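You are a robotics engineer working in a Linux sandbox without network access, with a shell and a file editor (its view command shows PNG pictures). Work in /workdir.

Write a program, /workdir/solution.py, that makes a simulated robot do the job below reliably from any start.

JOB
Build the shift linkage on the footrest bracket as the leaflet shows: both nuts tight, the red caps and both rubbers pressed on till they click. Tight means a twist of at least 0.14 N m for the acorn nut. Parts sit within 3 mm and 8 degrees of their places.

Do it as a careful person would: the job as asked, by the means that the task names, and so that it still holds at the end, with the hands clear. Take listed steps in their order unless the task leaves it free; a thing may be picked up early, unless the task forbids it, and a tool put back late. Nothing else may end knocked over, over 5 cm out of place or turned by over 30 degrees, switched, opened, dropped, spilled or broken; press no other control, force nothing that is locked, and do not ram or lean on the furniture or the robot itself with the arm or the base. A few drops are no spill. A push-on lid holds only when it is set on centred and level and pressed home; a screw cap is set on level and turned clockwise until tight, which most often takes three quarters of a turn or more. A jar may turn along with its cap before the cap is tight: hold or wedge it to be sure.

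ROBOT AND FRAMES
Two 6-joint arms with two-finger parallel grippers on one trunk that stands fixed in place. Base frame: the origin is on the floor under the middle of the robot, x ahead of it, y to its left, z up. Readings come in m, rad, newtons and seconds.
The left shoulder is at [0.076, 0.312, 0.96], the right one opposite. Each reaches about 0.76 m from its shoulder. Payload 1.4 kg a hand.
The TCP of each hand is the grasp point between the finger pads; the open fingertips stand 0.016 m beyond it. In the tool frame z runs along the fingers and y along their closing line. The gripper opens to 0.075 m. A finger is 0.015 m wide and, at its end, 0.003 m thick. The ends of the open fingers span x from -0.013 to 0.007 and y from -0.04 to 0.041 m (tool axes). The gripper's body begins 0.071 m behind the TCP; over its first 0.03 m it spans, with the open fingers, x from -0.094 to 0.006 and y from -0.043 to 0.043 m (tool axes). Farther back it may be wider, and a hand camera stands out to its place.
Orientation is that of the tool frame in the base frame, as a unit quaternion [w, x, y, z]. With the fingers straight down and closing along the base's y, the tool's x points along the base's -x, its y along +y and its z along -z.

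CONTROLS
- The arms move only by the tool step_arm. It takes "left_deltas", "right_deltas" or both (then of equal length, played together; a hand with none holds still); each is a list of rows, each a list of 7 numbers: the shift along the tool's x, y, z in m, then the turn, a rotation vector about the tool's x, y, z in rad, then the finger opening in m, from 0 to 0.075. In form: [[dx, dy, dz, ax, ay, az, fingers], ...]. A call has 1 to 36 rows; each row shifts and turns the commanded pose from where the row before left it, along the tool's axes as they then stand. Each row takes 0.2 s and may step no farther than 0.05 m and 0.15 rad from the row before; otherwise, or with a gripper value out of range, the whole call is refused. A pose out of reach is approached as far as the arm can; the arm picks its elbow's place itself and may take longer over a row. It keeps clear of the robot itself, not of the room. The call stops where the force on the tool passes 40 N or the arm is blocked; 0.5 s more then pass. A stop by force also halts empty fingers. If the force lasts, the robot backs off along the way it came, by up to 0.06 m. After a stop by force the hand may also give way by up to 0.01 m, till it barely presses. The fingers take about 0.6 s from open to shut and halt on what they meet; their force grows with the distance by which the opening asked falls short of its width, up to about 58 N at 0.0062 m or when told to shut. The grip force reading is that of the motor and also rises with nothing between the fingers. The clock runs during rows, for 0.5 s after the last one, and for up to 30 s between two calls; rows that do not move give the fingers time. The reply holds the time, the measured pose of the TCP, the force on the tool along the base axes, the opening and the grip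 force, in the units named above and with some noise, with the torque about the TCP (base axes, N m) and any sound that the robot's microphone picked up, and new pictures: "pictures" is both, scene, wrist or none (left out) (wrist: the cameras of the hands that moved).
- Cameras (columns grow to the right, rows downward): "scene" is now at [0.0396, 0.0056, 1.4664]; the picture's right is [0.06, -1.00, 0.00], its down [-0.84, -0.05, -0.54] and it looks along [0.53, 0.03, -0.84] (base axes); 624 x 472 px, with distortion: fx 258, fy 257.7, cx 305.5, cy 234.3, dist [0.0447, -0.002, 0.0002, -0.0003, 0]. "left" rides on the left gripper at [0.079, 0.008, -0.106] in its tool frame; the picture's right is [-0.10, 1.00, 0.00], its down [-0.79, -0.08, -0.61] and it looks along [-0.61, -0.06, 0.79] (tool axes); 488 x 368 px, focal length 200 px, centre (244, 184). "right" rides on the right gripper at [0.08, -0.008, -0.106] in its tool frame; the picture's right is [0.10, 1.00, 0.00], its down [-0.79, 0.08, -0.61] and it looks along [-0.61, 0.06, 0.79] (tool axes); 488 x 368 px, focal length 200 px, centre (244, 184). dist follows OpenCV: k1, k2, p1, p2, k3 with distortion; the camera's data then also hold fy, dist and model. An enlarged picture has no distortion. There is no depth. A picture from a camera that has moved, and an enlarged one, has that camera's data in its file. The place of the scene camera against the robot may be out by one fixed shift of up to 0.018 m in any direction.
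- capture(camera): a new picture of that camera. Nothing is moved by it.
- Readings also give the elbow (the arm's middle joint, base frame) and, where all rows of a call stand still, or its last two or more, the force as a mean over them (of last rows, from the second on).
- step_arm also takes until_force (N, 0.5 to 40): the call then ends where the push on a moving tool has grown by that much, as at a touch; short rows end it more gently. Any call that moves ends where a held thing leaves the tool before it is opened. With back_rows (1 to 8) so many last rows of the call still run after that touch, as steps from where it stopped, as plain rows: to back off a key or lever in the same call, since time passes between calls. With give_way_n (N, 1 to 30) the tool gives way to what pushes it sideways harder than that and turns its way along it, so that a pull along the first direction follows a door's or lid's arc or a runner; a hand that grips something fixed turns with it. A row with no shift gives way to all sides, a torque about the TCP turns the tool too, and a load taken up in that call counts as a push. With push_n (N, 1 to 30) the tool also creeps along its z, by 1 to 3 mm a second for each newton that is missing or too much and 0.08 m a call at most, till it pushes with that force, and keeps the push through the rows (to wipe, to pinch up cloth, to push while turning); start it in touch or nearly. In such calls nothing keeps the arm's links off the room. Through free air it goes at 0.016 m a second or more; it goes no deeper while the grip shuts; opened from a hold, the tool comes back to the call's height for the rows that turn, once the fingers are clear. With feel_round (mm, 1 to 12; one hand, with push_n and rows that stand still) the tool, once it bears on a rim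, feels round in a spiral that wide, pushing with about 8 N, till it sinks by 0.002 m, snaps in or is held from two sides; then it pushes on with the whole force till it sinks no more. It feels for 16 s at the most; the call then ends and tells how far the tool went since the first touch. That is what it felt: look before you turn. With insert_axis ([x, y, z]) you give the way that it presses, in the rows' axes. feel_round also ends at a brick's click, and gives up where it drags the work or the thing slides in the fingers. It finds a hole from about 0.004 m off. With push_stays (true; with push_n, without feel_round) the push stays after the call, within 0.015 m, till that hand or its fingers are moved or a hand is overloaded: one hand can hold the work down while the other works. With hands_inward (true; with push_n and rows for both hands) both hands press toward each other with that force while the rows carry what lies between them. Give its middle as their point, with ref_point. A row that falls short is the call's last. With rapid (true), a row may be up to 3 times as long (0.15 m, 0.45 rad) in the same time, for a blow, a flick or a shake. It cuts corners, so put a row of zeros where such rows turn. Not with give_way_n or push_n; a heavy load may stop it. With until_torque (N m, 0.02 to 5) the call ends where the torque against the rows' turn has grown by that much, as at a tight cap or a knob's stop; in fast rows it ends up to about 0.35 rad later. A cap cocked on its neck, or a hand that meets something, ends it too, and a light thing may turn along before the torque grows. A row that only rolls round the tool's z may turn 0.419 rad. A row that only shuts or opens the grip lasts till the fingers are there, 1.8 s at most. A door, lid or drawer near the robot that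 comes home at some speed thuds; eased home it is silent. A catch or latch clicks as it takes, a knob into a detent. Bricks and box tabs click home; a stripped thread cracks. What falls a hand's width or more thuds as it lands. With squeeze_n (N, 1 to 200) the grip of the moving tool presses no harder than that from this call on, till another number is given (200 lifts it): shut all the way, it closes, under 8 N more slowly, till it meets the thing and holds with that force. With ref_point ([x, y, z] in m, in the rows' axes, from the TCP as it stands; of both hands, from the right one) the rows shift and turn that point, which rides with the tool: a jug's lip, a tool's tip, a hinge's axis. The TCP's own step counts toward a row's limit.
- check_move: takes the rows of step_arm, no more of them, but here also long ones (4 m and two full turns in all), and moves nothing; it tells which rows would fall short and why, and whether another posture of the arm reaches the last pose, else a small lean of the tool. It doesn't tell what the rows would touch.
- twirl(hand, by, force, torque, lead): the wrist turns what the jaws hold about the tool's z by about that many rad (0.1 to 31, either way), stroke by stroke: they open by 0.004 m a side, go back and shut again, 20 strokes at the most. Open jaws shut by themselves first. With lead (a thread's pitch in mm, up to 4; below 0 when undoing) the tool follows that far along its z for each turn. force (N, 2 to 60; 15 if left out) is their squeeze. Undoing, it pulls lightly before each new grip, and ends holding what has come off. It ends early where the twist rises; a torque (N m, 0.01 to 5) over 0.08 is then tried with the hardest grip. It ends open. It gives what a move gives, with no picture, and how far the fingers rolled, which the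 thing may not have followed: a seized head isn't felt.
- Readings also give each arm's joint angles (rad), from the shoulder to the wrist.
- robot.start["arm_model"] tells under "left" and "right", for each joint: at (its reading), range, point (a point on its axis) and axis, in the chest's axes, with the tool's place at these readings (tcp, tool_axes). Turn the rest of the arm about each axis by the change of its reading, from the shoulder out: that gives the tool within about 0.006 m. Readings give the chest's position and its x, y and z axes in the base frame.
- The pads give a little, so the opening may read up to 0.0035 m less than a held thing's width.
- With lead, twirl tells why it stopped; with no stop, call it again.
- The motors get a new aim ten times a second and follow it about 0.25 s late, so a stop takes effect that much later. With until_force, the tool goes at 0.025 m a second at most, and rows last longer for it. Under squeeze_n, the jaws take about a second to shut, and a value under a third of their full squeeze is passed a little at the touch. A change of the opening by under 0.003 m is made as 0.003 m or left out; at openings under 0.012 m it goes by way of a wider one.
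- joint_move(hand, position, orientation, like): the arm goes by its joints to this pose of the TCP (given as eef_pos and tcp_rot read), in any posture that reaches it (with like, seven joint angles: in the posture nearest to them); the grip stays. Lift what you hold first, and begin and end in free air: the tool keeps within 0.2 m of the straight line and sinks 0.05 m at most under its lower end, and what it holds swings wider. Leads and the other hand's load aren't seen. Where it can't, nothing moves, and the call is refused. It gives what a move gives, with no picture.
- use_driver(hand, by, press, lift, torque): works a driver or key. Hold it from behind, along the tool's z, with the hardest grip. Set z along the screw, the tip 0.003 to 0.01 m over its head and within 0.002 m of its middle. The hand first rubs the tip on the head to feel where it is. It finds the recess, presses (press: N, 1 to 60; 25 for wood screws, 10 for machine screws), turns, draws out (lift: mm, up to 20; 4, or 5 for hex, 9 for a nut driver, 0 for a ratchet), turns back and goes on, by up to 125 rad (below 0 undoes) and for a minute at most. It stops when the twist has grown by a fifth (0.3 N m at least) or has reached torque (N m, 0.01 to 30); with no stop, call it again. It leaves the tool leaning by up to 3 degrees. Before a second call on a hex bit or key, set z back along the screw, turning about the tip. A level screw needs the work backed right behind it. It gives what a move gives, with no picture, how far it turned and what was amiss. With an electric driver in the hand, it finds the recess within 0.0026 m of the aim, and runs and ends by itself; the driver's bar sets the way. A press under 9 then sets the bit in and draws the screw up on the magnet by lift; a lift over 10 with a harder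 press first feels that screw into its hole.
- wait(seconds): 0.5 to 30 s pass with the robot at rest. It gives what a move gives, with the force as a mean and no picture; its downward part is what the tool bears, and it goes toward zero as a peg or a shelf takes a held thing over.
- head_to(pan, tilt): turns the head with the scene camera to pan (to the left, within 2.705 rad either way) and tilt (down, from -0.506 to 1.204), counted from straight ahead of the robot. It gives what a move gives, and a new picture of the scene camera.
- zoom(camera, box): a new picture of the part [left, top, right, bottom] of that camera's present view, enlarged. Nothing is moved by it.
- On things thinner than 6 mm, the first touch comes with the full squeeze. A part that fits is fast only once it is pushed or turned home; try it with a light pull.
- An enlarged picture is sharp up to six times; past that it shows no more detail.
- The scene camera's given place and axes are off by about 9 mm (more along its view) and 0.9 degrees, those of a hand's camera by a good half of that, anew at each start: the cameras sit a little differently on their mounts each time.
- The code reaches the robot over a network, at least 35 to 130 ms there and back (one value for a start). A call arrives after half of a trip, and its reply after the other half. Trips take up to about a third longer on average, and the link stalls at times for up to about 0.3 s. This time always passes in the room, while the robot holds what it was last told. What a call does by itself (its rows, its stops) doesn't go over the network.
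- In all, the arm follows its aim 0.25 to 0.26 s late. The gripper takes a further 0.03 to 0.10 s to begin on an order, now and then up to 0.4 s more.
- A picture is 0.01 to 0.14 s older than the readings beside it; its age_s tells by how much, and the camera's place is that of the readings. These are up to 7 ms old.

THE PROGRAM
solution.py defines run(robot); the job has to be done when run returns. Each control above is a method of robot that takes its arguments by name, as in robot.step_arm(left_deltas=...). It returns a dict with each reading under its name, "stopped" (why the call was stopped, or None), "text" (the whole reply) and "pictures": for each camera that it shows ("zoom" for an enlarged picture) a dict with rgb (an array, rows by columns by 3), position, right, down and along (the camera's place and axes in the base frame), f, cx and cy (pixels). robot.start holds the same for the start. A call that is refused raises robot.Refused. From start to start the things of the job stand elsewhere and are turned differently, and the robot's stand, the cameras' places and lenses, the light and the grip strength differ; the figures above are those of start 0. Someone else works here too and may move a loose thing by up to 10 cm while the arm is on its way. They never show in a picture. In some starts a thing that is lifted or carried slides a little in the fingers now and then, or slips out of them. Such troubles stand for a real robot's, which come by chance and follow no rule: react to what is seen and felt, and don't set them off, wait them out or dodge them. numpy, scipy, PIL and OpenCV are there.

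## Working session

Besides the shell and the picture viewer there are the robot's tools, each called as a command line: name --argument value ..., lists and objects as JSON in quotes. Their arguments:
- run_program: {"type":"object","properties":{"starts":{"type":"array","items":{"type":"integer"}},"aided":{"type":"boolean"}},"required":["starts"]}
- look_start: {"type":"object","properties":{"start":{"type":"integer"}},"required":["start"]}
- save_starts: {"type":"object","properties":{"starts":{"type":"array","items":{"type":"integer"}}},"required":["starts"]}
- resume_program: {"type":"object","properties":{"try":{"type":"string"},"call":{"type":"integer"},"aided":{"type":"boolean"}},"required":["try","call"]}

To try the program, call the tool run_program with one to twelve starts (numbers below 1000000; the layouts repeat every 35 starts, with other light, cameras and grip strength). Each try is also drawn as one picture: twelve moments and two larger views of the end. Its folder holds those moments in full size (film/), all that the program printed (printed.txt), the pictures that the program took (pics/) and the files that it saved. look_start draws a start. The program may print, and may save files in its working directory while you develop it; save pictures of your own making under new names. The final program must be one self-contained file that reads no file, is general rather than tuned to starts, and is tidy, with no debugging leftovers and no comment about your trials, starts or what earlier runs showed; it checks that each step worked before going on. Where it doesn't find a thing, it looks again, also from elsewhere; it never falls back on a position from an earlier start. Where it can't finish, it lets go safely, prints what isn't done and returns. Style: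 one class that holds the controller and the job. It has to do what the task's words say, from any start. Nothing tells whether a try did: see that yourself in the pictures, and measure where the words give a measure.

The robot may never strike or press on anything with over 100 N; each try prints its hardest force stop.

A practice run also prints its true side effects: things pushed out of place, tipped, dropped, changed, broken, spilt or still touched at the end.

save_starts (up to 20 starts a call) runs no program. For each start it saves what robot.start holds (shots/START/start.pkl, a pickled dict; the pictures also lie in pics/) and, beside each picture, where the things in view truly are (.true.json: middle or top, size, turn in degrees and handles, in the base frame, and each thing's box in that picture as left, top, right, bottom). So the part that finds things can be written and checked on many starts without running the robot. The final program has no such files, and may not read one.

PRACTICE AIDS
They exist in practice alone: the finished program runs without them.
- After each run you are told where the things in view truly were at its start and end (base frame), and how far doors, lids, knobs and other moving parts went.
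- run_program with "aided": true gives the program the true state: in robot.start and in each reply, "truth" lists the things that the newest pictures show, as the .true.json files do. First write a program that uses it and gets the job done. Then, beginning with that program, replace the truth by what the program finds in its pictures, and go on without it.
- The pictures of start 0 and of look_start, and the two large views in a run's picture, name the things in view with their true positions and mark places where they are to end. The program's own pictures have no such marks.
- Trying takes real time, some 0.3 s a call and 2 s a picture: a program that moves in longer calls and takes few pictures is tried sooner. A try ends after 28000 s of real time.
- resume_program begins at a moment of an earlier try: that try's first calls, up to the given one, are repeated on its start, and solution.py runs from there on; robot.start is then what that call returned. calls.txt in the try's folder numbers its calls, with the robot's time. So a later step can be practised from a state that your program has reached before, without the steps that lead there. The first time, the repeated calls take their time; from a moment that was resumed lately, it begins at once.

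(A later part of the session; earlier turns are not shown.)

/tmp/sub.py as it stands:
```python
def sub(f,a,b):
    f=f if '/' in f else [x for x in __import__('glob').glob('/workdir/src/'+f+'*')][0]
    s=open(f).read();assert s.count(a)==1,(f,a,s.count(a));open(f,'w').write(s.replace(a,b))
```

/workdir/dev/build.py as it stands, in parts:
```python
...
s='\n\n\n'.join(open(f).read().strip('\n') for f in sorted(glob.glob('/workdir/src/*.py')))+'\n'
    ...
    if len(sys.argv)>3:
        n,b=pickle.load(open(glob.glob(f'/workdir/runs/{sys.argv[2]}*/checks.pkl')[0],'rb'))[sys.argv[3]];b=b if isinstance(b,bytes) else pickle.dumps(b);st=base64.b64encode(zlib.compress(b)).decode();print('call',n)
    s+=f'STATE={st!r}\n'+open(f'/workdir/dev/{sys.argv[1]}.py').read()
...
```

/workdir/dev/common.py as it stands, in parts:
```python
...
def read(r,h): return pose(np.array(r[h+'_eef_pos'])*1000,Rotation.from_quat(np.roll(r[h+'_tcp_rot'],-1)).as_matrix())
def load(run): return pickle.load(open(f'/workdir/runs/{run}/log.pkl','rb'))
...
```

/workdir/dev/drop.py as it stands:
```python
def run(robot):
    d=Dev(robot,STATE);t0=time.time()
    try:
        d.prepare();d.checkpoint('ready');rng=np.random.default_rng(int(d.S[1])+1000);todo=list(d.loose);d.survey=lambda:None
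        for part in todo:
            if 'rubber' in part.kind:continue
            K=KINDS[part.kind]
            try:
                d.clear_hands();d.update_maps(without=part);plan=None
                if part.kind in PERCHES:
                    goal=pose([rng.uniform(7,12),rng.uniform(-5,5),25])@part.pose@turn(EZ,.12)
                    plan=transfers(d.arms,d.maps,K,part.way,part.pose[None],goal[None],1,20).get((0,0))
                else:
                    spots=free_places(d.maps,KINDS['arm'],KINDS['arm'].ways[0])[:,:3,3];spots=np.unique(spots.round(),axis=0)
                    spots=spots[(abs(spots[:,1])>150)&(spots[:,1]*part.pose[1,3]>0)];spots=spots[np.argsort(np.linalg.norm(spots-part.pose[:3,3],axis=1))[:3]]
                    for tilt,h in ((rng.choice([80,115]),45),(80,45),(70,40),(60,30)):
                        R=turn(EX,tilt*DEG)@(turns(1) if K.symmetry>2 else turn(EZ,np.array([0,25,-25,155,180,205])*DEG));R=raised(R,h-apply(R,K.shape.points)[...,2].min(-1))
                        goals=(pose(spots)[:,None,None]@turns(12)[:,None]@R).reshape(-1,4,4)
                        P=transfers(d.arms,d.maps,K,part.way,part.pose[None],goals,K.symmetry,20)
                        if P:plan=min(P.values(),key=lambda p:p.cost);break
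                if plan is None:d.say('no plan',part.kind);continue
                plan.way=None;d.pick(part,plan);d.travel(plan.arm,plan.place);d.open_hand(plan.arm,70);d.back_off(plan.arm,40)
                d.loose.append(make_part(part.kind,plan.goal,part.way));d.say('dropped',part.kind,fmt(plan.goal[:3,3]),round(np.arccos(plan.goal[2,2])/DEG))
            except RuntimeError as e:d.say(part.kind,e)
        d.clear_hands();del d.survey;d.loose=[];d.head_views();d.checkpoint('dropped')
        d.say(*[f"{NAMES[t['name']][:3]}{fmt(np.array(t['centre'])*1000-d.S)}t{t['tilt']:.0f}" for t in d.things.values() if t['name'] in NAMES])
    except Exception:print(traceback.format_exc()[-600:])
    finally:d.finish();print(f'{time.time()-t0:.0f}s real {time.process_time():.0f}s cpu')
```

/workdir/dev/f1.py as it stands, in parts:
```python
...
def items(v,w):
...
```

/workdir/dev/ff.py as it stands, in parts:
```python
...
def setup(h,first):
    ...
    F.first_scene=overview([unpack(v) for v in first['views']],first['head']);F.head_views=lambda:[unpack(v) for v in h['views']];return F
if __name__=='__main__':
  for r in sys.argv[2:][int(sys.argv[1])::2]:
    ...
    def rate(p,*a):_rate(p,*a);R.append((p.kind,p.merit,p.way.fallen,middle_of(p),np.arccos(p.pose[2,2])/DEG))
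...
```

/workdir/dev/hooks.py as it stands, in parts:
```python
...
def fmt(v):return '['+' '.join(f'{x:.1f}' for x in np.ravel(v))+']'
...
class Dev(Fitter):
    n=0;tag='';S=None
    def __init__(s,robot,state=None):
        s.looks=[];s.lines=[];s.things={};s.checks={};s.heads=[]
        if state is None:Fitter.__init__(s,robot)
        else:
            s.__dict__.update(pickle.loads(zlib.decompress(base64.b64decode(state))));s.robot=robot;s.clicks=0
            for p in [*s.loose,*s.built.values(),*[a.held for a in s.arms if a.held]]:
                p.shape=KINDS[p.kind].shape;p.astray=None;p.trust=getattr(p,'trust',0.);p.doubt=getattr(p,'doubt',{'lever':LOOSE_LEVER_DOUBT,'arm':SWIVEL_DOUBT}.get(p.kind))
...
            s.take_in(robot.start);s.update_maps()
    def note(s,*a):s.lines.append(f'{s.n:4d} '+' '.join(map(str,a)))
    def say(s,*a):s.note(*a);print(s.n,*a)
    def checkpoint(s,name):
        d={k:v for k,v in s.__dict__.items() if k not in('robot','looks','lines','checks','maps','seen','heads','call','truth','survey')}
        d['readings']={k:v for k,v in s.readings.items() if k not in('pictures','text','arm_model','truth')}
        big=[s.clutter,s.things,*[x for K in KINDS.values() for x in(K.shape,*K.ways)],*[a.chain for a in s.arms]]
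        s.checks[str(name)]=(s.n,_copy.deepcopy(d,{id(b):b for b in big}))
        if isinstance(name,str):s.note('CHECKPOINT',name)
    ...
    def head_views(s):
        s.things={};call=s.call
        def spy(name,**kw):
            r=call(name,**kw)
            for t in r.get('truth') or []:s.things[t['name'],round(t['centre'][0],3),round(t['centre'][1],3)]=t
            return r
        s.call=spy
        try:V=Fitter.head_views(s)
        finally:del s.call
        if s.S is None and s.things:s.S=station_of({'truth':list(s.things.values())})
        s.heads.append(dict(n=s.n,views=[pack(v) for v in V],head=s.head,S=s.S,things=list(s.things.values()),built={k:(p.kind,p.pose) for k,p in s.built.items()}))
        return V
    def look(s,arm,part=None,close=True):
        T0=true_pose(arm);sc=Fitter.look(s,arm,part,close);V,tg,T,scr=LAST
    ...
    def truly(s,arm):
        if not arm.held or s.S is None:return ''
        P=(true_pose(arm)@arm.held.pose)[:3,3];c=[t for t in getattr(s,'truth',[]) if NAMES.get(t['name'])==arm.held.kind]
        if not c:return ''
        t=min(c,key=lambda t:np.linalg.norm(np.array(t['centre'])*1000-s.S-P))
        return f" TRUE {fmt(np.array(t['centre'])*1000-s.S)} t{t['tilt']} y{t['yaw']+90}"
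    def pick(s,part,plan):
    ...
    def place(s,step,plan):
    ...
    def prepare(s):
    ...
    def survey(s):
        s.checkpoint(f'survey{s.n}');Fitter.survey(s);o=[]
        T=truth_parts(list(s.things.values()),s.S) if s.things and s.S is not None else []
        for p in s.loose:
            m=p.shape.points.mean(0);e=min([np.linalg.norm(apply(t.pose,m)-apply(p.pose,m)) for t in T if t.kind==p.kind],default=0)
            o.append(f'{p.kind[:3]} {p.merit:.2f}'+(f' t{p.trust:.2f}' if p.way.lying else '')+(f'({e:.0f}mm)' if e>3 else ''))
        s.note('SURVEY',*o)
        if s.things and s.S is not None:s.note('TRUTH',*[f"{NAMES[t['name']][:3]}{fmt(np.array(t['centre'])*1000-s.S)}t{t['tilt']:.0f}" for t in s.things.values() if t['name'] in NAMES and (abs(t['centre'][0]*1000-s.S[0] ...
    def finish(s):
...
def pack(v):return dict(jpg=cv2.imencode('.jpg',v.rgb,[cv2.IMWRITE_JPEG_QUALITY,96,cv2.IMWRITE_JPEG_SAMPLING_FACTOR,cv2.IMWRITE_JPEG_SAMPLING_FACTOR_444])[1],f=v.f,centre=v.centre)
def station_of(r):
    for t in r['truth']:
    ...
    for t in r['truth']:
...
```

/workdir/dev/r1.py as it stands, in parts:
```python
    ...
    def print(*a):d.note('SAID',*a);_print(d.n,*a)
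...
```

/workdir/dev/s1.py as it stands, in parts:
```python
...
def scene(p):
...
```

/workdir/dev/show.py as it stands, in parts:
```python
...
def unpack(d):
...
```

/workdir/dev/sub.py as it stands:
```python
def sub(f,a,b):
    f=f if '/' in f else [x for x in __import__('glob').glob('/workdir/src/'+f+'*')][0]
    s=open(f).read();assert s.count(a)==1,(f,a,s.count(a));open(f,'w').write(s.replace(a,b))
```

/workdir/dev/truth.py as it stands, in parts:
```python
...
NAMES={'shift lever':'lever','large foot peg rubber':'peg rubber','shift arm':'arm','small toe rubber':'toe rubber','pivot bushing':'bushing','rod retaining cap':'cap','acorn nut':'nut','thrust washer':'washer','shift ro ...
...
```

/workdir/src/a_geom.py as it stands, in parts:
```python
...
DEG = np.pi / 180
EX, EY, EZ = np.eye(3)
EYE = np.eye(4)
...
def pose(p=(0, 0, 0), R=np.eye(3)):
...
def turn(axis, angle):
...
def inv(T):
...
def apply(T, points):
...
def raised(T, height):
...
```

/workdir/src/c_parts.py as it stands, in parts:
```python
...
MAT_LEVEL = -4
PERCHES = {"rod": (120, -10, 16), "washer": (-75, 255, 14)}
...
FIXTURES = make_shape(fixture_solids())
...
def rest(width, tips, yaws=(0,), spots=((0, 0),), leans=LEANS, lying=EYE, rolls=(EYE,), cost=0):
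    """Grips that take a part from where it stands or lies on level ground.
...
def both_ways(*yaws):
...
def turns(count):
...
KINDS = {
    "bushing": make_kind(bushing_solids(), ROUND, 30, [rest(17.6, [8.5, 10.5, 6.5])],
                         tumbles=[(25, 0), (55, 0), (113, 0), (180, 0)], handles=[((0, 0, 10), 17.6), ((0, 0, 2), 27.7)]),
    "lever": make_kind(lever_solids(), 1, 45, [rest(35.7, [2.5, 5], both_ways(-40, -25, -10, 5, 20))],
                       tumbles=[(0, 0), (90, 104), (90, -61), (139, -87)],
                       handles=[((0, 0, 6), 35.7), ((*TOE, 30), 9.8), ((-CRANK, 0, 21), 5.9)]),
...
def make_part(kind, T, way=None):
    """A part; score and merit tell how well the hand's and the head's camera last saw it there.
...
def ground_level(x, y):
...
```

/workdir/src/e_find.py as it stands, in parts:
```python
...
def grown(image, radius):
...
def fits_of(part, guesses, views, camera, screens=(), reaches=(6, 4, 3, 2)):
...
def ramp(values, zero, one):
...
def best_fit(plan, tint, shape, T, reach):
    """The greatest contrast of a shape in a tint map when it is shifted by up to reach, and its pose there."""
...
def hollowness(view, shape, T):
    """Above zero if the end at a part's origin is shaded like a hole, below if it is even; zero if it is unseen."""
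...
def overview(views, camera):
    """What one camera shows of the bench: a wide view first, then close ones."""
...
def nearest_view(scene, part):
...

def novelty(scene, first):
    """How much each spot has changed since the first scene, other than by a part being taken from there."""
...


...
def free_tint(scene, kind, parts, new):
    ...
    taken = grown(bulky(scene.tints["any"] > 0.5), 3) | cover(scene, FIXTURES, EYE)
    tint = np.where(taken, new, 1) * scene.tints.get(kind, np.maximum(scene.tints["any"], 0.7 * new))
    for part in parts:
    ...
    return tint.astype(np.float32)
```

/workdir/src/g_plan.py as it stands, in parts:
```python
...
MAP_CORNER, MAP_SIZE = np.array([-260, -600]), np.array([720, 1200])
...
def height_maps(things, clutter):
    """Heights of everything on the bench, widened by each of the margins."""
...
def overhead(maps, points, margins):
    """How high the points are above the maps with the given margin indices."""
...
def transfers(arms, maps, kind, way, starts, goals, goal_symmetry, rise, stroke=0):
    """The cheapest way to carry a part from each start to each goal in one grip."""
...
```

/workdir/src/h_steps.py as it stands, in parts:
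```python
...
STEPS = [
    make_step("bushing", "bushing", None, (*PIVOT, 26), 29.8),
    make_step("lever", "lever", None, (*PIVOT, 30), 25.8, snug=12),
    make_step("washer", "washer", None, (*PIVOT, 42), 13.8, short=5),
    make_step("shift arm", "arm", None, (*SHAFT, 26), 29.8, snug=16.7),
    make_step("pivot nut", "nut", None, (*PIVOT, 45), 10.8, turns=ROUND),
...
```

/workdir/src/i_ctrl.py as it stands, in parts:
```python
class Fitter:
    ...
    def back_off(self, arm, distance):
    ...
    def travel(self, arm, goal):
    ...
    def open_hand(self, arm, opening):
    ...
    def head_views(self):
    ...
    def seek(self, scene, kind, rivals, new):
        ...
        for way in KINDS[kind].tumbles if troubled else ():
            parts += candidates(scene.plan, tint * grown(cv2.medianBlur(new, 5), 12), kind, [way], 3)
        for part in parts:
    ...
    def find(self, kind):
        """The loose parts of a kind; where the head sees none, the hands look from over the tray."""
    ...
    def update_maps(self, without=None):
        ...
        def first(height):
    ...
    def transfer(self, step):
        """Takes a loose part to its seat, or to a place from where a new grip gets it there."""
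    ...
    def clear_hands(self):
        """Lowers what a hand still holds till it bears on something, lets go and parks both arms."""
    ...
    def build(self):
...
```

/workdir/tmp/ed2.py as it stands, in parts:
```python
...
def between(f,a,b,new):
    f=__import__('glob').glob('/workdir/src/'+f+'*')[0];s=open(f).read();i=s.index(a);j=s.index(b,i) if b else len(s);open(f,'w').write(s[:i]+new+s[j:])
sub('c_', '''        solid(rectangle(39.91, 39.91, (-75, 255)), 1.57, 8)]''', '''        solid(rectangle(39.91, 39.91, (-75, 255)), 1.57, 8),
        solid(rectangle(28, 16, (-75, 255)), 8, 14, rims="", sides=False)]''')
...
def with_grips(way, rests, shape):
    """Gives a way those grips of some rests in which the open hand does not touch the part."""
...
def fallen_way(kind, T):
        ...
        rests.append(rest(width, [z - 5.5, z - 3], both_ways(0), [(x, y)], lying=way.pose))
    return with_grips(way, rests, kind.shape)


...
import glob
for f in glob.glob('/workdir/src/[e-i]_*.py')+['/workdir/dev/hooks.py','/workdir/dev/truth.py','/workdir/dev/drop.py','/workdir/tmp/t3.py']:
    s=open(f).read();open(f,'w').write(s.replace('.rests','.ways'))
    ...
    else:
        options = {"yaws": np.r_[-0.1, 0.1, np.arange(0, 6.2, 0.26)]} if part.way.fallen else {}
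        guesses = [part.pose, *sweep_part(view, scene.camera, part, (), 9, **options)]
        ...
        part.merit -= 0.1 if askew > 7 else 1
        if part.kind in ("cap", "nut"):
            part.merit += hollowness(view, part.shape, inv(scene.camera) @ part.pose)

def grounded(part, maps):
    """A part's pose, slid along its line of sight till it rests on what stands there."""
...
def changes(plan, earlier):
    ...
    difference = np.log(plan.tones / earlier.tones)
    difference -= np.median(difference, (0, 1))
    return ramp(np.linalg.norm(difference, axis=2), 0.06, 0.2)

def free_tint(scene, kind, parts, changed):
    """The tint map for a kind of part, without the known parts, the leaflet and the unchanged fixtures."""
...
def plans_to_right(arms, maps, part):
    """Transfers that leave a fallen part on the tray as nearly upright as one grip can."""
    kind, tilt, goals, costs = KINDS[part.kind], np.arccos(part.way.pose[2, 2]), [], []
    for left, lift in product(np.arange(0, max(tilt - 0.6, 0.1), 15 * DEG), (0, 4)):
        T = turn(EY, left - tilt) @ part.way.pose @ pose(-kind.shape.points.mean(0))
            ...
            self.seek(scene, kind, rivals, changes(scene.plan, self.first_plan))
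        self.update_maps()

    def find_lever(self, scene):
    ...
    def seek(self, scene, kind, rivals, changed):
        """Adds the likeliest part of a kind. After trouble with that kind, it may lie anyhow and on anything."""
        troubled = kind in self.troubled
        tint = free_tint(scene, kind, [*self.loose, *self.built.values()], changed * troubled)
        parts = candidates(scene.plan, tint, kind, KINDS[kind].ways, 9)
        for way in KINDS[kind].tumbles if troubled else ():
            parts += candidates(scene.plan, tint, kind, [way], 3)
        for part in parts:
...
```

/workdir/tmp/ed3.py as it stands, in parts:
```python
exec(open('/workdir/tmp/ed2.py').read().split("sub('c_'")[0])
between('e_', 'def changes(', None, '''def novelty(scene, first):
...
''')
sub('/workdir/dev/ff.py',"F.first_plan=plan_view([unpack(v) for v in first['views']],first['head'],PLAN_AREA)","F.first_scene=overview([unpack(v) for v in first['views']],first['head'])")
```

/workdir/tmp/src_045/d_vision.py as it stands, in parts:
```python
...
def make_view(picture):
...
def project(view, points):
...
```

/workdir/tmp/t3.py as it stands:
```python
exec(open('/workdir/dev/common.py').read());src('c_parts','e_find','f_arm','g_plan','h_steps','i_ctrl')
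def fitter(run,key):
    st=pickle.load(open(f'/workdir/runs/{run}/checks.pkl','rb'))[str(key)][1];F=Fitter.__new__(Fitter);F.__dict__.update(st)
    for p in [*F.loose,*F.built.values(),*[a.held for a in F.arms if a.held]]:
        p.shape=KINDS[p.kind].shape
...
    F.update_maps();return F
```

View /workdir/tmp/a.png

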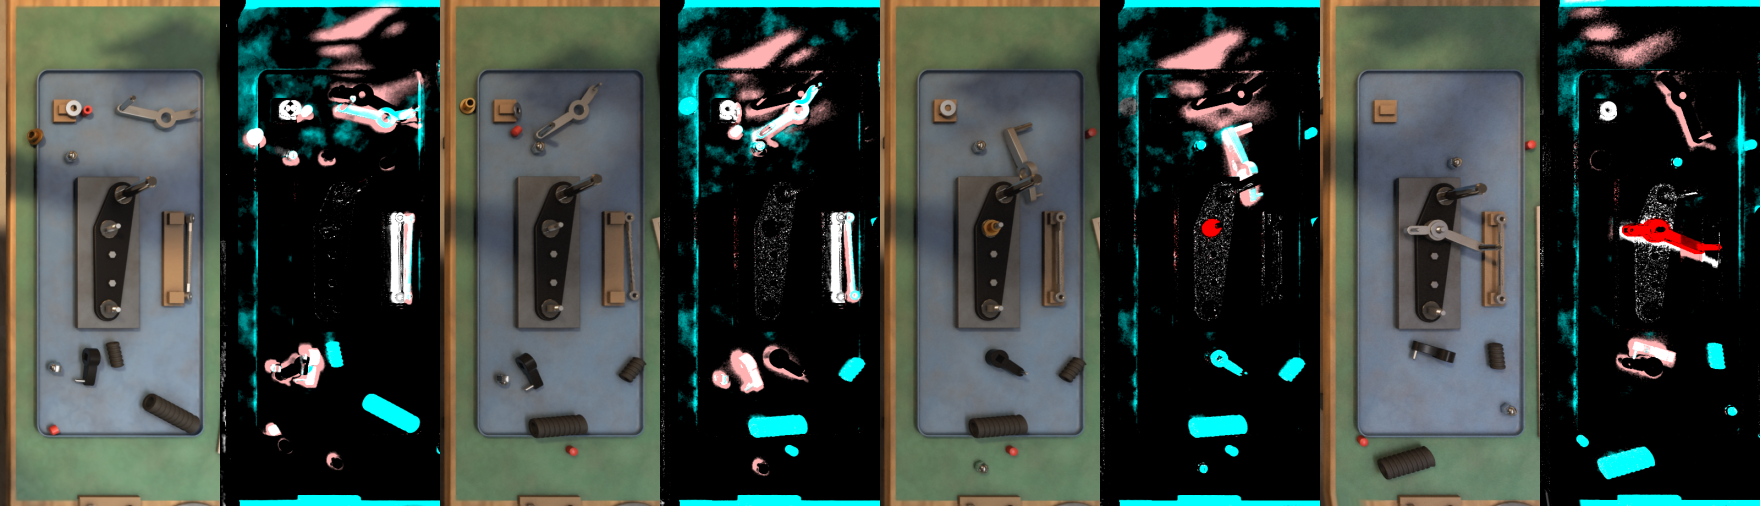

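```bash
cd /workdir && cat > tmp/ed4.py <<'EOF'
exec(open('/workdir/tmp/ed2.py').read().split("sub('c_'")[0])
sub('e_','''    difference -= np.median(difference, (0, 1))
''','''    shading = cv2.medianBlur(np.clip(128 + 200 * difference, 0, 255).astype(np.uint8), 61)
    difference -= (shading.astype(np.float32) - 128) / 200
''')
sub('e_','ramp(np.linalg.norm(difference, axis=2), 0.06, 0.2)','ramp(np.linalg.norm(cv2.blur(difference, (3, 3)), axis=2), 0.08, 0.4)')
sub('e_','np.maximum(scene.tints["any"], 0.7 * new))','np.maximum(scene.tints["any"], new))')
sub('e_','''    tint = np.where(taken''','''    taken[:28] = taken[-28:] = 1
    tint = np.where(taken''')
EOF
python3 tmp/ed4.py; export OMP_NUM_THREADS=1; R="043_start7 043_start10 043_start12 045_start12 042_start9 045_start14:0"; python3 dev/ff.py 0 $R & python3 dev/ff.py 1 $R; wait
```

```text
043_start10 29s [] cap 1.73 t93/88 vs 1.51 t165 e[-3, -1, 0]|cap 1.70 t89/88 vs 1.29 t0|bus 1.80 t0/0 vs 1.42 t176|lev 1.44 t0/0 vs 0.65 t88|arm 1.38 t89/90 vs 1.09 t169|rod 1.27 t8/31 vs 1.18 t35 e[-13, -2, 14]|was 1.18 t46/33 vs 1.08 t69 e[-28, -480, 3]|nut 1.52 t0/0 vs 0.00 t0|nut 0.81 t0/0 vs 0.00 t0 e[281, 33, -4]
043_start7 29s [] cap 1.93 t179/180 vs 1.79 t0|cap 1.65 t90/90 vs 1.37 t167 e[-1, -1, 3]|bus 1.62 t49/50 vs 1.31 t114|lev 1.35 t0/0 vs 0.59 t85|arm 1.40 t92/90 vs 0.93 t170|rod 1.12 t13/35 vs 0.13 t53 e[-12, -2, 14]|was 1.21 t0/0 vs 0.41 t39|nut 1.43 t0/0 vs 1.19 t96|nut 1.26 t93/90 vs 1.16 t0
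045_start12 25s [] cap 1.81 t0/0 vs 0.00 t0|cap 1.68 t0/0 vs 0.00 t0 e[-9, -4, 12]|lev 1.06 t90/90 vs 0.00 t0 e[-45, -24, 67]|arm 1.43 t0/0 vs 0.00 t0|rod 1.05 t0/0 vs 0.00 t0|was 1.17 t0/0 vs 0.00 t0|nut 1.56 t0/0 vs 0.00 t0 e[-6, -4, 12]|nut 1.45 t0/0 vs 0.00 t0
043_start12 28s [] cap 1.81 t0/0 vs 0.00 t0|cap 1.78 t89/88 vs 1.69 t0|bus 1.71 t0/0 vs 0.00 t0|lev 1.42 t0/0 vs 0.56 t144|arm 1.56 t91/90 vs 1.13 t161|rod 1.31 t0/180 vs 1.16 t35 e[-13, -2, 16]|was 1.27 t66/39 vs 1.13 t44 e[-33, -478, 4]|nut 1.40 t0/0 vs 1.02 t85|nut 0.92 t88/0 vs 0.81 t0 e[-51, 64, 15]
042_start9 18s [] cap 1.87 t0/0 vs 0.00 t0|cap 1.48 t0/0 vs 0.00 t0 e[-10, -3, 12]|arm 1.57 t89/90 vs 0.99 t162|rod 1.06 t0/0 vs 0.00 t0|nut 1.47 t0/0 vs 0.00 t0|nut 1.37 t0/0 vs 0.00 t0
045_start14 22s [] cap 1.83 t0/0 vs 0.00 t0|cap 1.79 t0/0 vs 0.00 t0|bus 1.61 t0/0 vs 0.00 t0|lev 1.57 t0/0 vs 0.00 t0|arm 1.52 t0/0 vs 0.00 t0|rod 1.10 t0/0 vs 0.00 t0|was 1.22 t0/0 vs 0.00 t0|nut 1.57 t0/0 vs 0.00 t0|nut 1.49 t0/0 vs 0.00 t0
```

```bash
cd /workdir && cat > tmp/ed5.py <<'EOF'
exec(open('/workdir/tmp/ed2.py').read().split("sub('c_'")[0])
between('e_','def grounded(','def novelty(','''def grounded(part, others):
    """A part's pose, slid along its line of sight to the lowest place at which it is clear of other things."""
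    things = [(FIXTURES, EYE)] + [(other.shape, other.pose) for other in others]
    ground = cv2.erode(height_maps(things, np.full(MAP_SIZE[::-1], MAT_LEVEL, np.int16))[0], np.ones((9, 9)))
    poses = pose(np.outer(np.arange(-30, 90, 0.5), part.sight)) @ part.pose
    return poses[np.argmax(overhead(ground[None], apply(poses, part.shape.points[::2]), 0).min(1) > -0.2)]


''')
sub('i_','''                self.update_maps()
                best.pose = grounded(best, self.maps)''','''                best.pose = grounded(best, others)''')
sub('i_','''        troubled = kind in self.troubled
        tint = free_tint(scene, kind, [*self.loose, *self.built.values()], new * troubled)''','''        troubled, others = kind in self.troubled, [*self.loose, *self.built.values()]
        tint = free_tint(scene, kind, others, new * troubled)''')
sub('i_','tint * grown(cv2.medianBlur(new, 5), 12), kind','tint * (grown(cv2.medianBlur(new, 5), 12) > 0.25), kind')
sub('/workdir/dev/ff.py',"if __name__=='__main__':","SEARCH_ORDER[-2:]=['nut','washer']\nif __name__=='__main__':")
EOF
python3 tmp/ed5.py; export OMP_NUM_THREADS=1; R="043_start7 043_start10 043_start12 045_start12"; python3 dev/ff.py 0 $R & python3 dev/ff.py 1 $R; wait
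```

```text
043_start7 24s [] cap 1.93 t179/180 vs 1.79 t0|cap 1.65 t90/90 vs 1.37 t167|bus 1.62 t49/50 vs 1.31 t114|lev 1.35 t0/0 vs 0.53 t93|arm 1.40 t92/90 vs 0.93 t170|rod 1.12 t13/35 vs 0.11 t54 e[-12, -2, 14]|nut 1.43 t0/0 vs 1.19 t96|nut 1.26 t93/90 vs 1.16 t0|was 1.21 t0/0 vs 0.91 t65
043_start10 26s [] cap 1.73 t93/88 vs 1.51 t165 e[-3, -1, 1]|cap 1.70 t89/88 vs 1.29 t0|bus 1.80 t0/0 vs 1.42 t176|lev 1.44 t0/0 vs 0.55 t93|arm 1.38 t89/90 vs 1.09 t169|rod 1.27 t8/31 vs 1.18 t35 e[-13, -2, 14]|nut 1.52 t0/0 vs 0.00 t0|nut 1.42 t91/90 vs 1.12 t0|was 1.18 t33/33 vs 0.90 t0 e[-5, -3, 10]
045_start12 27s [] cap 1.81 t0/0 vs 0.00 t0|cap 1.68 t0/0 vs 0.00 t0|lev 1.07 t90/90 vs 0.62 t0|arm 1.43 t0/0 vs 0.00 t0|rod 1.05 t0/0 vs 0.00 t0|nut 1.56 t0/0 vs 0.00 t0|nut 1.45 t0/0 vs 0.00 t0|was 1.17 t0/0 vs 0.00 t0
043_start12 29s [] cap 1.81 t0/0 vs 0.00 t0|cap 1.78 t89/88 vs 1.69 t0|bus 1.71 t0/0 vs 0.00 t0|lev 1.42 t0/0 vs 0.56 t144|arm 1.56 t91/90 vs 1.13 t161|rod 1.31 t0/180 vs 1.16 t35|nut 1.40 t0/0 vs 1.23 t92|nut 1.19 t0/90 vs 1.11 t89|was 1.07 t63/39 vs 0.69 t22 e[-29, -12, 16]
```

```bash
cd /workdir && cat > tmp/t9.py <<'EOF'
__name__='x';exec(open('/workdir/dev/ff.py').read());K=KINDS['nut']
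for r,k in [('043_start7',-1),('043_start10',-1),('043_start12',-1),('045_start12',-1),('045_start4',0),('045_start6',0),('045_start8',0),('045_start9',0),('045_start13',0)]:
    H=pickle.load(open(f'/workdir/runs/{r}/heads.pkl','rb'));h=H[k];F=setup(h,H[0]);sc=overview(F.head_views(),F.head)
    for t in h['things']:
        if 'acorn' not in t['name']:continue
        c=np.array(t['centre'])*1000-h['S'];o=[]
        for way in (K.ways[0],K.tumbles[0]):
            P=[]
            for yaw in (0,.35,.7):
                p=make_part('nut',pose([c[0],c[1],ground_level(*c[:2])])@turn(EZ,yaw)@way.pose,way);rate(p,sc,sc.tints['nut']);P.append(p)
            p=max(P,key=lambda p:p.merit);v=nearest_view(sc,p);f=fits_of(p,[p.pose],sc.close,sc.camera,(),(2,))[0]
            top=apply(inv(sc.camera)@p.pose@turn(EZ,-30*DEG),[[-9.5,y,z] for y in(-3,0,3) for z in (2,5,8)]);b=cv2.remap(v.tones,project(v,top).astype(np.float32)[None],None,1)[0].mean(1)
            o.append(f"m {p.merit:.2f} sc {f.score:.2f} tint {best_fit(sc.plan,sc.tints['nut'],p.shape,p.pose,2)[0]:.2f} hol {hollowness(v,p.shape,inv(sc.camera)@p.pose):.2f} top {b.mean():.0f}/{b.std():.0f} t{np.arccos(p.pose[2,2])/DEG:.0f}")
        print(r[4:],t['tilt'],' || '.join(o))
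EOF
python3 tmp/t9.py
```

```text
start7 0 m 1.42 sc 0.74 tint 0.67 hol 0.00 top 145/4 t0 || m 1.17 sc 0.53 tint 0.66 hol 0.00 top 178/23 t89
start7 90 m 1.17 sc 0.44 tint 0.72 hol 0.00 top 147/24 t0 || m 1.27 sc 0.60 tint 0.71 hol 0.00 top 223/43 t93
start10 0 m 1.52 sc 0.80 tint 0.71 hol 0.00 top 132/10 t0 || m 1.13 sc 0.62 tint 0.70 hol -0.15 top 165/30 t91
start10 90 m 1.16 sc 0.50 tint 0.68 hol 0.00 top 145/18 t0 || m 1.45 sc 0.66 tint 0.67 hol 0.15 top 213/40 t91
start12 0 m 1.33 sc 0.72 tint 0.59 hol 0.00 top 127/3 t0 || m 1.13 sc 0.66 tint 0.53 hol 0.00 top 158/34 t92
start12 90 m 1.21 sc 0.38 tint 0.76 hol 0.00 top 126/6 t0 || m 1.34 sc 0.60 tint 0.79 hol 0.00 top 182/42 t92
start12 0 m 1.55 sc 0.82 tint 0.72 hol 0.00 top 129/3 t0 || m 1.40 sc 0.59 tint 0.71 hol 0.14 top 157/30 t94
start12 0 m 1.45 sc 0.76 tint 0.66 hol 0.00 top 123/14 t0 || m 1.04 sc 0.57 tint 0.62 hol -0.13 top 158/38 t88
start4 0 m 1.54 sc 0.81 tint 0.72 hol 0.00 top 118/10 t0 || m 1.30 sc 0.62 tint 0.73 hol 0.00 top 162/24 t89
start4 0 m 1.61 sc 0.89 tint 0.72 hol 0.00 top 122/15 t0 || m 1.37 sc 0.66 tint 0.75 hol 0.00 top 149/40 t88
start6 0 m 1.52 sc 0.73 tint 0.82 hol 0.00 top 108/9 t0 || m 1.34 sc 0.57 tint 0.80 hol 0.00 top 164/21 t85
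start6 0 m 1.51 sc 0.81 tint 0.71 hol 0.00 top 126/13 t0 || m 1.30 sc 0.62 tint 0.70 hol 0.00 top 156/36 t87
start8 0 m 1.57 sc 0.85 tint 0.71 hol 0.00 top 142/9 t0 || m 1.47 sc 0.65 tint 0.70 hol 0.15 top 179/34 t99
start8 0 m 1.44 sc 0.85 tint 0.59 hol 0.00 top 153/14 t0 || m 1.19 sc 0.64 tint 0.58 hol 0.00 top 181/28 t88
start9 0 m 1.53 sc 0.77 tint 0.73 hol 0.00 top 119/8 t0 || m 1.37 sc 0.59 tint 0.72 hol 0.09 top 161/30 t91
start9 0 m 1.37 sc 0.75 tint 0.57 hol 0.00 top 148/8 t0 || m 1.08 sc 0.58 tint 0.52 hol 0.00 top 172/27 t88
start13 0 m 1.55 sc 0.85 tint 0.70 hol 0.00 top 144/8 t0 || m 1.15 sc 0.66 tint 0.69 hol -0.14 top 166/34 t93
start13 0 m 1.42 sc 0.72 tint 0.69 hol 0.00 top 130/10 t0 || m 1.31 sc 0.57 tint 0.66 hol 0.15 top 148/9 t89
```

```bash
cd /workdir && cat > tmp/ed6.py <<'EOF'
exec(open('/workdir/tmp/ed2.py').read().split("sub('c_'")[0])
sub('e_','if part.kind in ("cap", "nut"):','if part.kind == "cap":')
sub('e_','np.r_[-0.1, 0.1, np.arange(0, 6.2, 0.26)]','np.r_[-0.1, 0.1, np.arange(0, 6.2, 0.17)]')
sub('i_','kind, [way], 3)','kind, [way], 6)')
H='/workdir/dev/hooks.py'
sub(H,"                if p.way is not None:p.way=min(KINDS[p.kind].ways,key=lambda w:abs(w.pose-p.way.pose).sum())\n",
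"""                for k,v in vars(make_part(p.kind,p.pose)).items():vars(p).setdefault(k,v)
                if p.way is not None and not getattr(p.way,'fallen',0):p.way=min(KINDS[p.kind].ways,key=lambda w:abs(w.pose-p.way.pose).sum())
            vars(s).setdefault('troubled',set());s.first_scene=overview([unpack(v) for v in s.first['views']],s.first['head'])
""")
sub(H,"'call','truth','survey')}","'call','truth','survey','first_scene')}")
sub(H,"big=[s.clutter,s.things,","big=[s.first,s.clutter,s.things,")
sub(H,"n=0;tag='';S=None","n=0;tag='';S=None;first=None")
sub(H,"        return V\n","        if s.clutter is None:s.first=s.heads[-1]\n        return V\n")
sub(H,"def station_of(r):","""def unpack(d):return make_view(dict(rgb=cv2.imdecode(d['jpg'],1),f=d['f'],cx=d['centre'][0]+.5,cy=d['centre'][1]+.5,position=[0,0,0],right=EX,down=EY,along=EZ))
def station_of(r):""")
sub(H,"""(f' t{p.trust:.2f}' if p.way.lying else '')+""","""(f' t{p.trust:.2f}' if p.way.lying else f' F{np.arccos(p.pose[2,2])/DEG:.0f}' if p.way.fallen else '')+""")
sub(H,"if not c:return ''","if not c:return ''")
sub('/workdir/dev/build.py',";b=b if isinstance(b,bytes) else pickle.dumps(b);",";b.get('first') or b.update(first=pickle.load(open(glob.glob(f'/workdir/runs/{sys.argv[2]}*/heads.pkl')[0],'rb'))[1]);b=pickle.dumps(b);")
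sub('/workdir/tmp/t3.py',"        if p.way is not None:","        for k,v in vars(make_part(p.kind,p.pose)).items():vars(p).setdefault(k,v)\n        if p.way is not None and not getattr(p.way,'fallen',0):")
EOF
python3 tmp/ed6.py; cat > tmp/t10.py <<'EOF'
__name__='x';exec(open('/workdir/dev/ff.py').read());exec(open('/workdir/tmp/t3.py').read().split('\n',1)[1])
for r in sys.argv[1:]:
    H=pickle.load(open(f'/workdir/runs/{r}/heads.pkl','rb'));h=H[-1];F=setup(h,H[1]);F.troubled=set(KINDS);F.survey()
    G=fitter(r,'dropped' if r[:3]=='043' else 'end');F.arms=G.arms
    for p in F.loose:
        if p.way.fallen:
            F.update_maps(without=p);t0=time.time();P=plans_to_right(F.arms,F.maps,p);b=min(P,key=lambda b:b.total,default=None)
            print(r,p.kind,f'{p.merit:.2f} t{np.arccos(p.pose[2,2])/DEG:.0f} grips {len(p.way.grips)} plans {len(P)} {time.time()-t0:.0f}s',b and f'{b.arm.hand} cost {b.cost:.1f} w{b.width} left {np.arccos(min(1,b.goal[2,2]))/DEG:.0f} at {b.goal[:3,3].round()} pick z{b.pick[:3,2]} y{b.pick[2,1]:.2f} place z{b.place[:3,2]}',flush=True)
EOF
export OMP_NUM_THREADS=1; python3 tmp/t10.py 043_start7 045_start12 & python3 tmp/t10.py 043_start10 043_start12; wait
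```

```text
043_start7 cap 1.93 t179 grips 56 plans 169 0s left cost 0.5 w14.9 left 120 at [-20. 267.  12.] pick z[ 0.52  0.09 -0.85] y0.02 place z[ 0.   -0.48 -0.88]
043_start7 cap 1.71 t91 grips 56 plans 0 0s None
043_start7 bushing 1.65 t48 grips 62 plans 58 0s right cost 30.8 w17.6 left 0 at [-85.  80.  -0.] pick z[ 0.15  0.42 -0.89] y-0.44 place z[ 0.26  0.66 -0.71]
043_start7 arm 1.40 t92 grips 152 plans 105 0s right cost 7.0 w5.7 left 15 at [ -70. -257.    4.] pick z[ 0.71 -0.04 -0.71] y-0.00 place z[-0.45  0.26 -0.85]
043_start7 rod 1.12 t13 grips 450 plans 17 0s left cost 0.8 w6.2 left 0 at [-85.  -0.   4.] pick z[-0.05 -0.46 -0.88] y-0.06 place z[ 0.23 -0.47 -0.85]
043_start7 nut 1.27 t93 grips 48 plans 161 0s right cost 3.5 w21 left 45 at [ -20. -279.   11.] pick z[ 0.17 -0.02 -0.98] y0.00 place z[-0.    0.62 -0.79]
043_start10 cap 1.80 t88 grips 56 plans 108 0s left cost 1.5 w14.9 left 30 at [ 48. 193.   4.] pick z[-0.11  0.14 -0.98] y0.00 place z[ 0.37 -0.65 -0.66]
043_start10 cap 1.73 t93 grips 56 plans 110 0s right cost 1.0 w14.9 left 15 at [ -20. -272.    2.] pick z[ 0.71 -0.02 -0.71] y0.00 place z[ 0.    0.54 -0.84]
043_start10 arm 1.41 t90 grips 154 plans 105 0s right cost 0.6 w5.7 left 15 at [ -39. -206.    4.] pick z[ 0.59 -0.39 -0.71] y-0.00 place z[ 0.    0.51 -0.86]
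043_start10 rod 1.27 t8 grips 450 plans 3 0s left cost 0.9 w6.2 left 0 at [-85.  80.   4.] pick z[ 0.37 -0.3  -0.88] y0.38 place z[ 0.38 -0.44 -0.81]
043_start10 nut 1.30 t91 grips 48 plans 154 0s right cost 1.8 w21 left 15 at [ -20. -273.    2.] pick z[-0.33  0.63 -0.71] y0.00 place z[ 0.    0.51 -0.86]
043_start10 washer 1.19 t33 grips 40 plans 70 0s left cost 0.6 w27.6 left 0 at [-20. 190.   0.] pick z[-0.39 -0.07 -0.92] y-0.01 place z[ 0.13  0.12 -0.98]
045_start12 lever 1.07 t90 grips 190 plans 11 0s left cost 1.3 w9.8 left 30 at [ 65. 236.  10.] pick z[ 0.  0. -1.] y-0.00 place z[ 0.43  0.75 -0.5 ]
043_start12 cap 1.78 t89 grips 56 plans 107 0s left cost 1.4 w14.9 left 15 at [-20. 262.   2.] pick z[ 0.36  0.63 -0.68] y0.26 place z[-0.   -0.48 -0.88]
043_start12 arm 1.56 t91 grips 152 plans 44 0s right cost 0.8 w5.7 left 15 at [ -35. -213.    4.] pick z[ 0.61  0.35 -0.71] y0.00 place z[ 0.45 -0.26 -0.85]
043_start12 nut 1.35 t92 grips 48 plans 135 0s right cost 1.1 w21 left 15 at [ -85. -273.    3.] pick z[-0.01  0.71 -0.71] y0.00 place z[-0.    0.53 -0.85]
043_start12 washer 1.07 t63 grips 40 plans 136 0s left cost 1.2 w27.6 left 0 at [-85. 190.   0.] pick z[-0.02 -0.68 -0.73] y0.03 place z[ 0.01 -0.34 -0.94]
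```

```bash
cd /workdir && cat > tmp/ed7.py <<'EOF'
exec(open('/workdir/tmp/ed2.py').read().split("sub('c_'")[0])
sub('c_','''    return with_grips(way, rests, kind.shape)
''','''    points = apply(way.pose, kind.shape.points)
    (x, y, z), length = (points.min(0) + points.max(0)) / 2, np.ptp(points[:, 0])
    if np.ptp(points[:, 1]) < 30:
        rests.append(rest(length, [z - 4], both_ways(90), [(x, y)], lying=way.pose, cost=1))
    return with_grips(way, rests, kind.shape)
''')
sub('g_','np.arange(0, max(tilt - 0.6, 0.1), 15 * DEG)','np.r_[np.arange(0, tilt - 0.3, 15 * DEG), 0, tilt]')
sub('g_','np.r_[np.arange(0, tilt - 0.3, 15 * DEG), 0, tilt]','np.linspace(0, tilt, int(tilt / 0.25) + 2)')
EOF
python3 tmp/ed7.py; cat > dev/fall.py <<'EOF'
_print=print
def run(robot):
    global print
    d=Dev(robot,STATE);t0=time.time()
    def print(*a):d.note('SAID',*a);_print(d.n,*a)
    def true(kind):return [f"{fmt(np.array(t['centre'])*1000-d.S)}t{t['tilt']:.0f}" for t in d.things.values() if NAMES.get(t['name'])==kind]
    try:
        d.prepare();d.checkpoint('ready');rng=np.random.default_rng(int(d.S[1]+d.S[0]+d.loose[0].pose[0,3])+2000)
        for kind in rng.permutation(['bushing','lever','arm','nut','cap','washer','rod'])[:4]:
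            kind=str(kind);K=KINDS[kind];step=[s for s in STEPS if s.kind==kind][0];d.troubled=set()
            try:
                d.clear_hands();part=d.find(kind)[0];d.update_maps(without=part);plan=None
                for tilt,h in ([(rng.choice([0,20]),40)]*4 if kind in PERCHES else [(rng.choice([80,115]),50),(80,50),(70,50),(60,45),(45,60)]):
                    spots=np.array([[*(part.pose[:2,3]*rng.uniform(.55,.95)+rng.normal(0,15,2)),0] for _ in range(3)])
                    R=turn(EX,tilt*DEG)@(turns(1) if K.symmetry>2 else turn(EZ,np.array([0,25,-25,155,180,205])*DEG));R=raised(R,h-apply(R,K.shape.points)[...,2].min(-1))
                    goals=(pose(spots)[:,None,None]@turns(12)[:,None]@R).reshape(-1,4,4);goals=goals[overhead(d.maps,apply(goals,K.shape.points[::6]),3).min(1)>8]
                    P=transfers(d.arms,d.maps,K,part.way,part.pose[None],goals,K.symmetry,20) if len(goals) else 0
                    if P:plan=min(P.values(),key=lambda p:p.cost);break
                if plan is None:d.say('no plan',kind);continue
                plan.way=None;d.pick(part,plan);d.travel(plan.arm,plan.place);d.open_hand(plan.arm,min(75,plan.width+22));d.back_off(plan.arm,40);d.troubled={kind}
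            except RuntimeError as e:d.say('while dropping',kind,e);continue
            for k in range(6):
                try:
                    d.clear_hands();d.checkpoint(f'{kind}{k}');P=d.find(kind);F=[p for p in P if p.way.fallen]
                    d.say(kind,'true',*true(kind),'seen',*[f"{fmt(apply(p.pose,(p.shape.points.max(0)+p.shape.points.min(0))/2))}t{np.arccos(min(1,p.pose[2,2]))/DEG:.0f}m{p.merit:.2f}" for p in P])
                    if not F:break
                    d.find=lambda kind:F
                    try:d.transfer(step) if not step.on else d.transfer(Record(**{**vars(step),'on':None}))
                    finally:del d.find
                except RuntimeError as e:d.say(kind,e)
        d.clear_hands()
    except Exception:print(traceback.format_exc()[-600:])
    finally:d.finish();_print(f'{time.time()-t0:.0f}s real {time.process_time():.0f}s cpu')
EOF
sed -i "s/'call','truth','survey','first_scene')/'call','truth','survey','first_scene','find')/" dev/hooks.py; python3 dev/build.py fall
```

```text
(no output)
```

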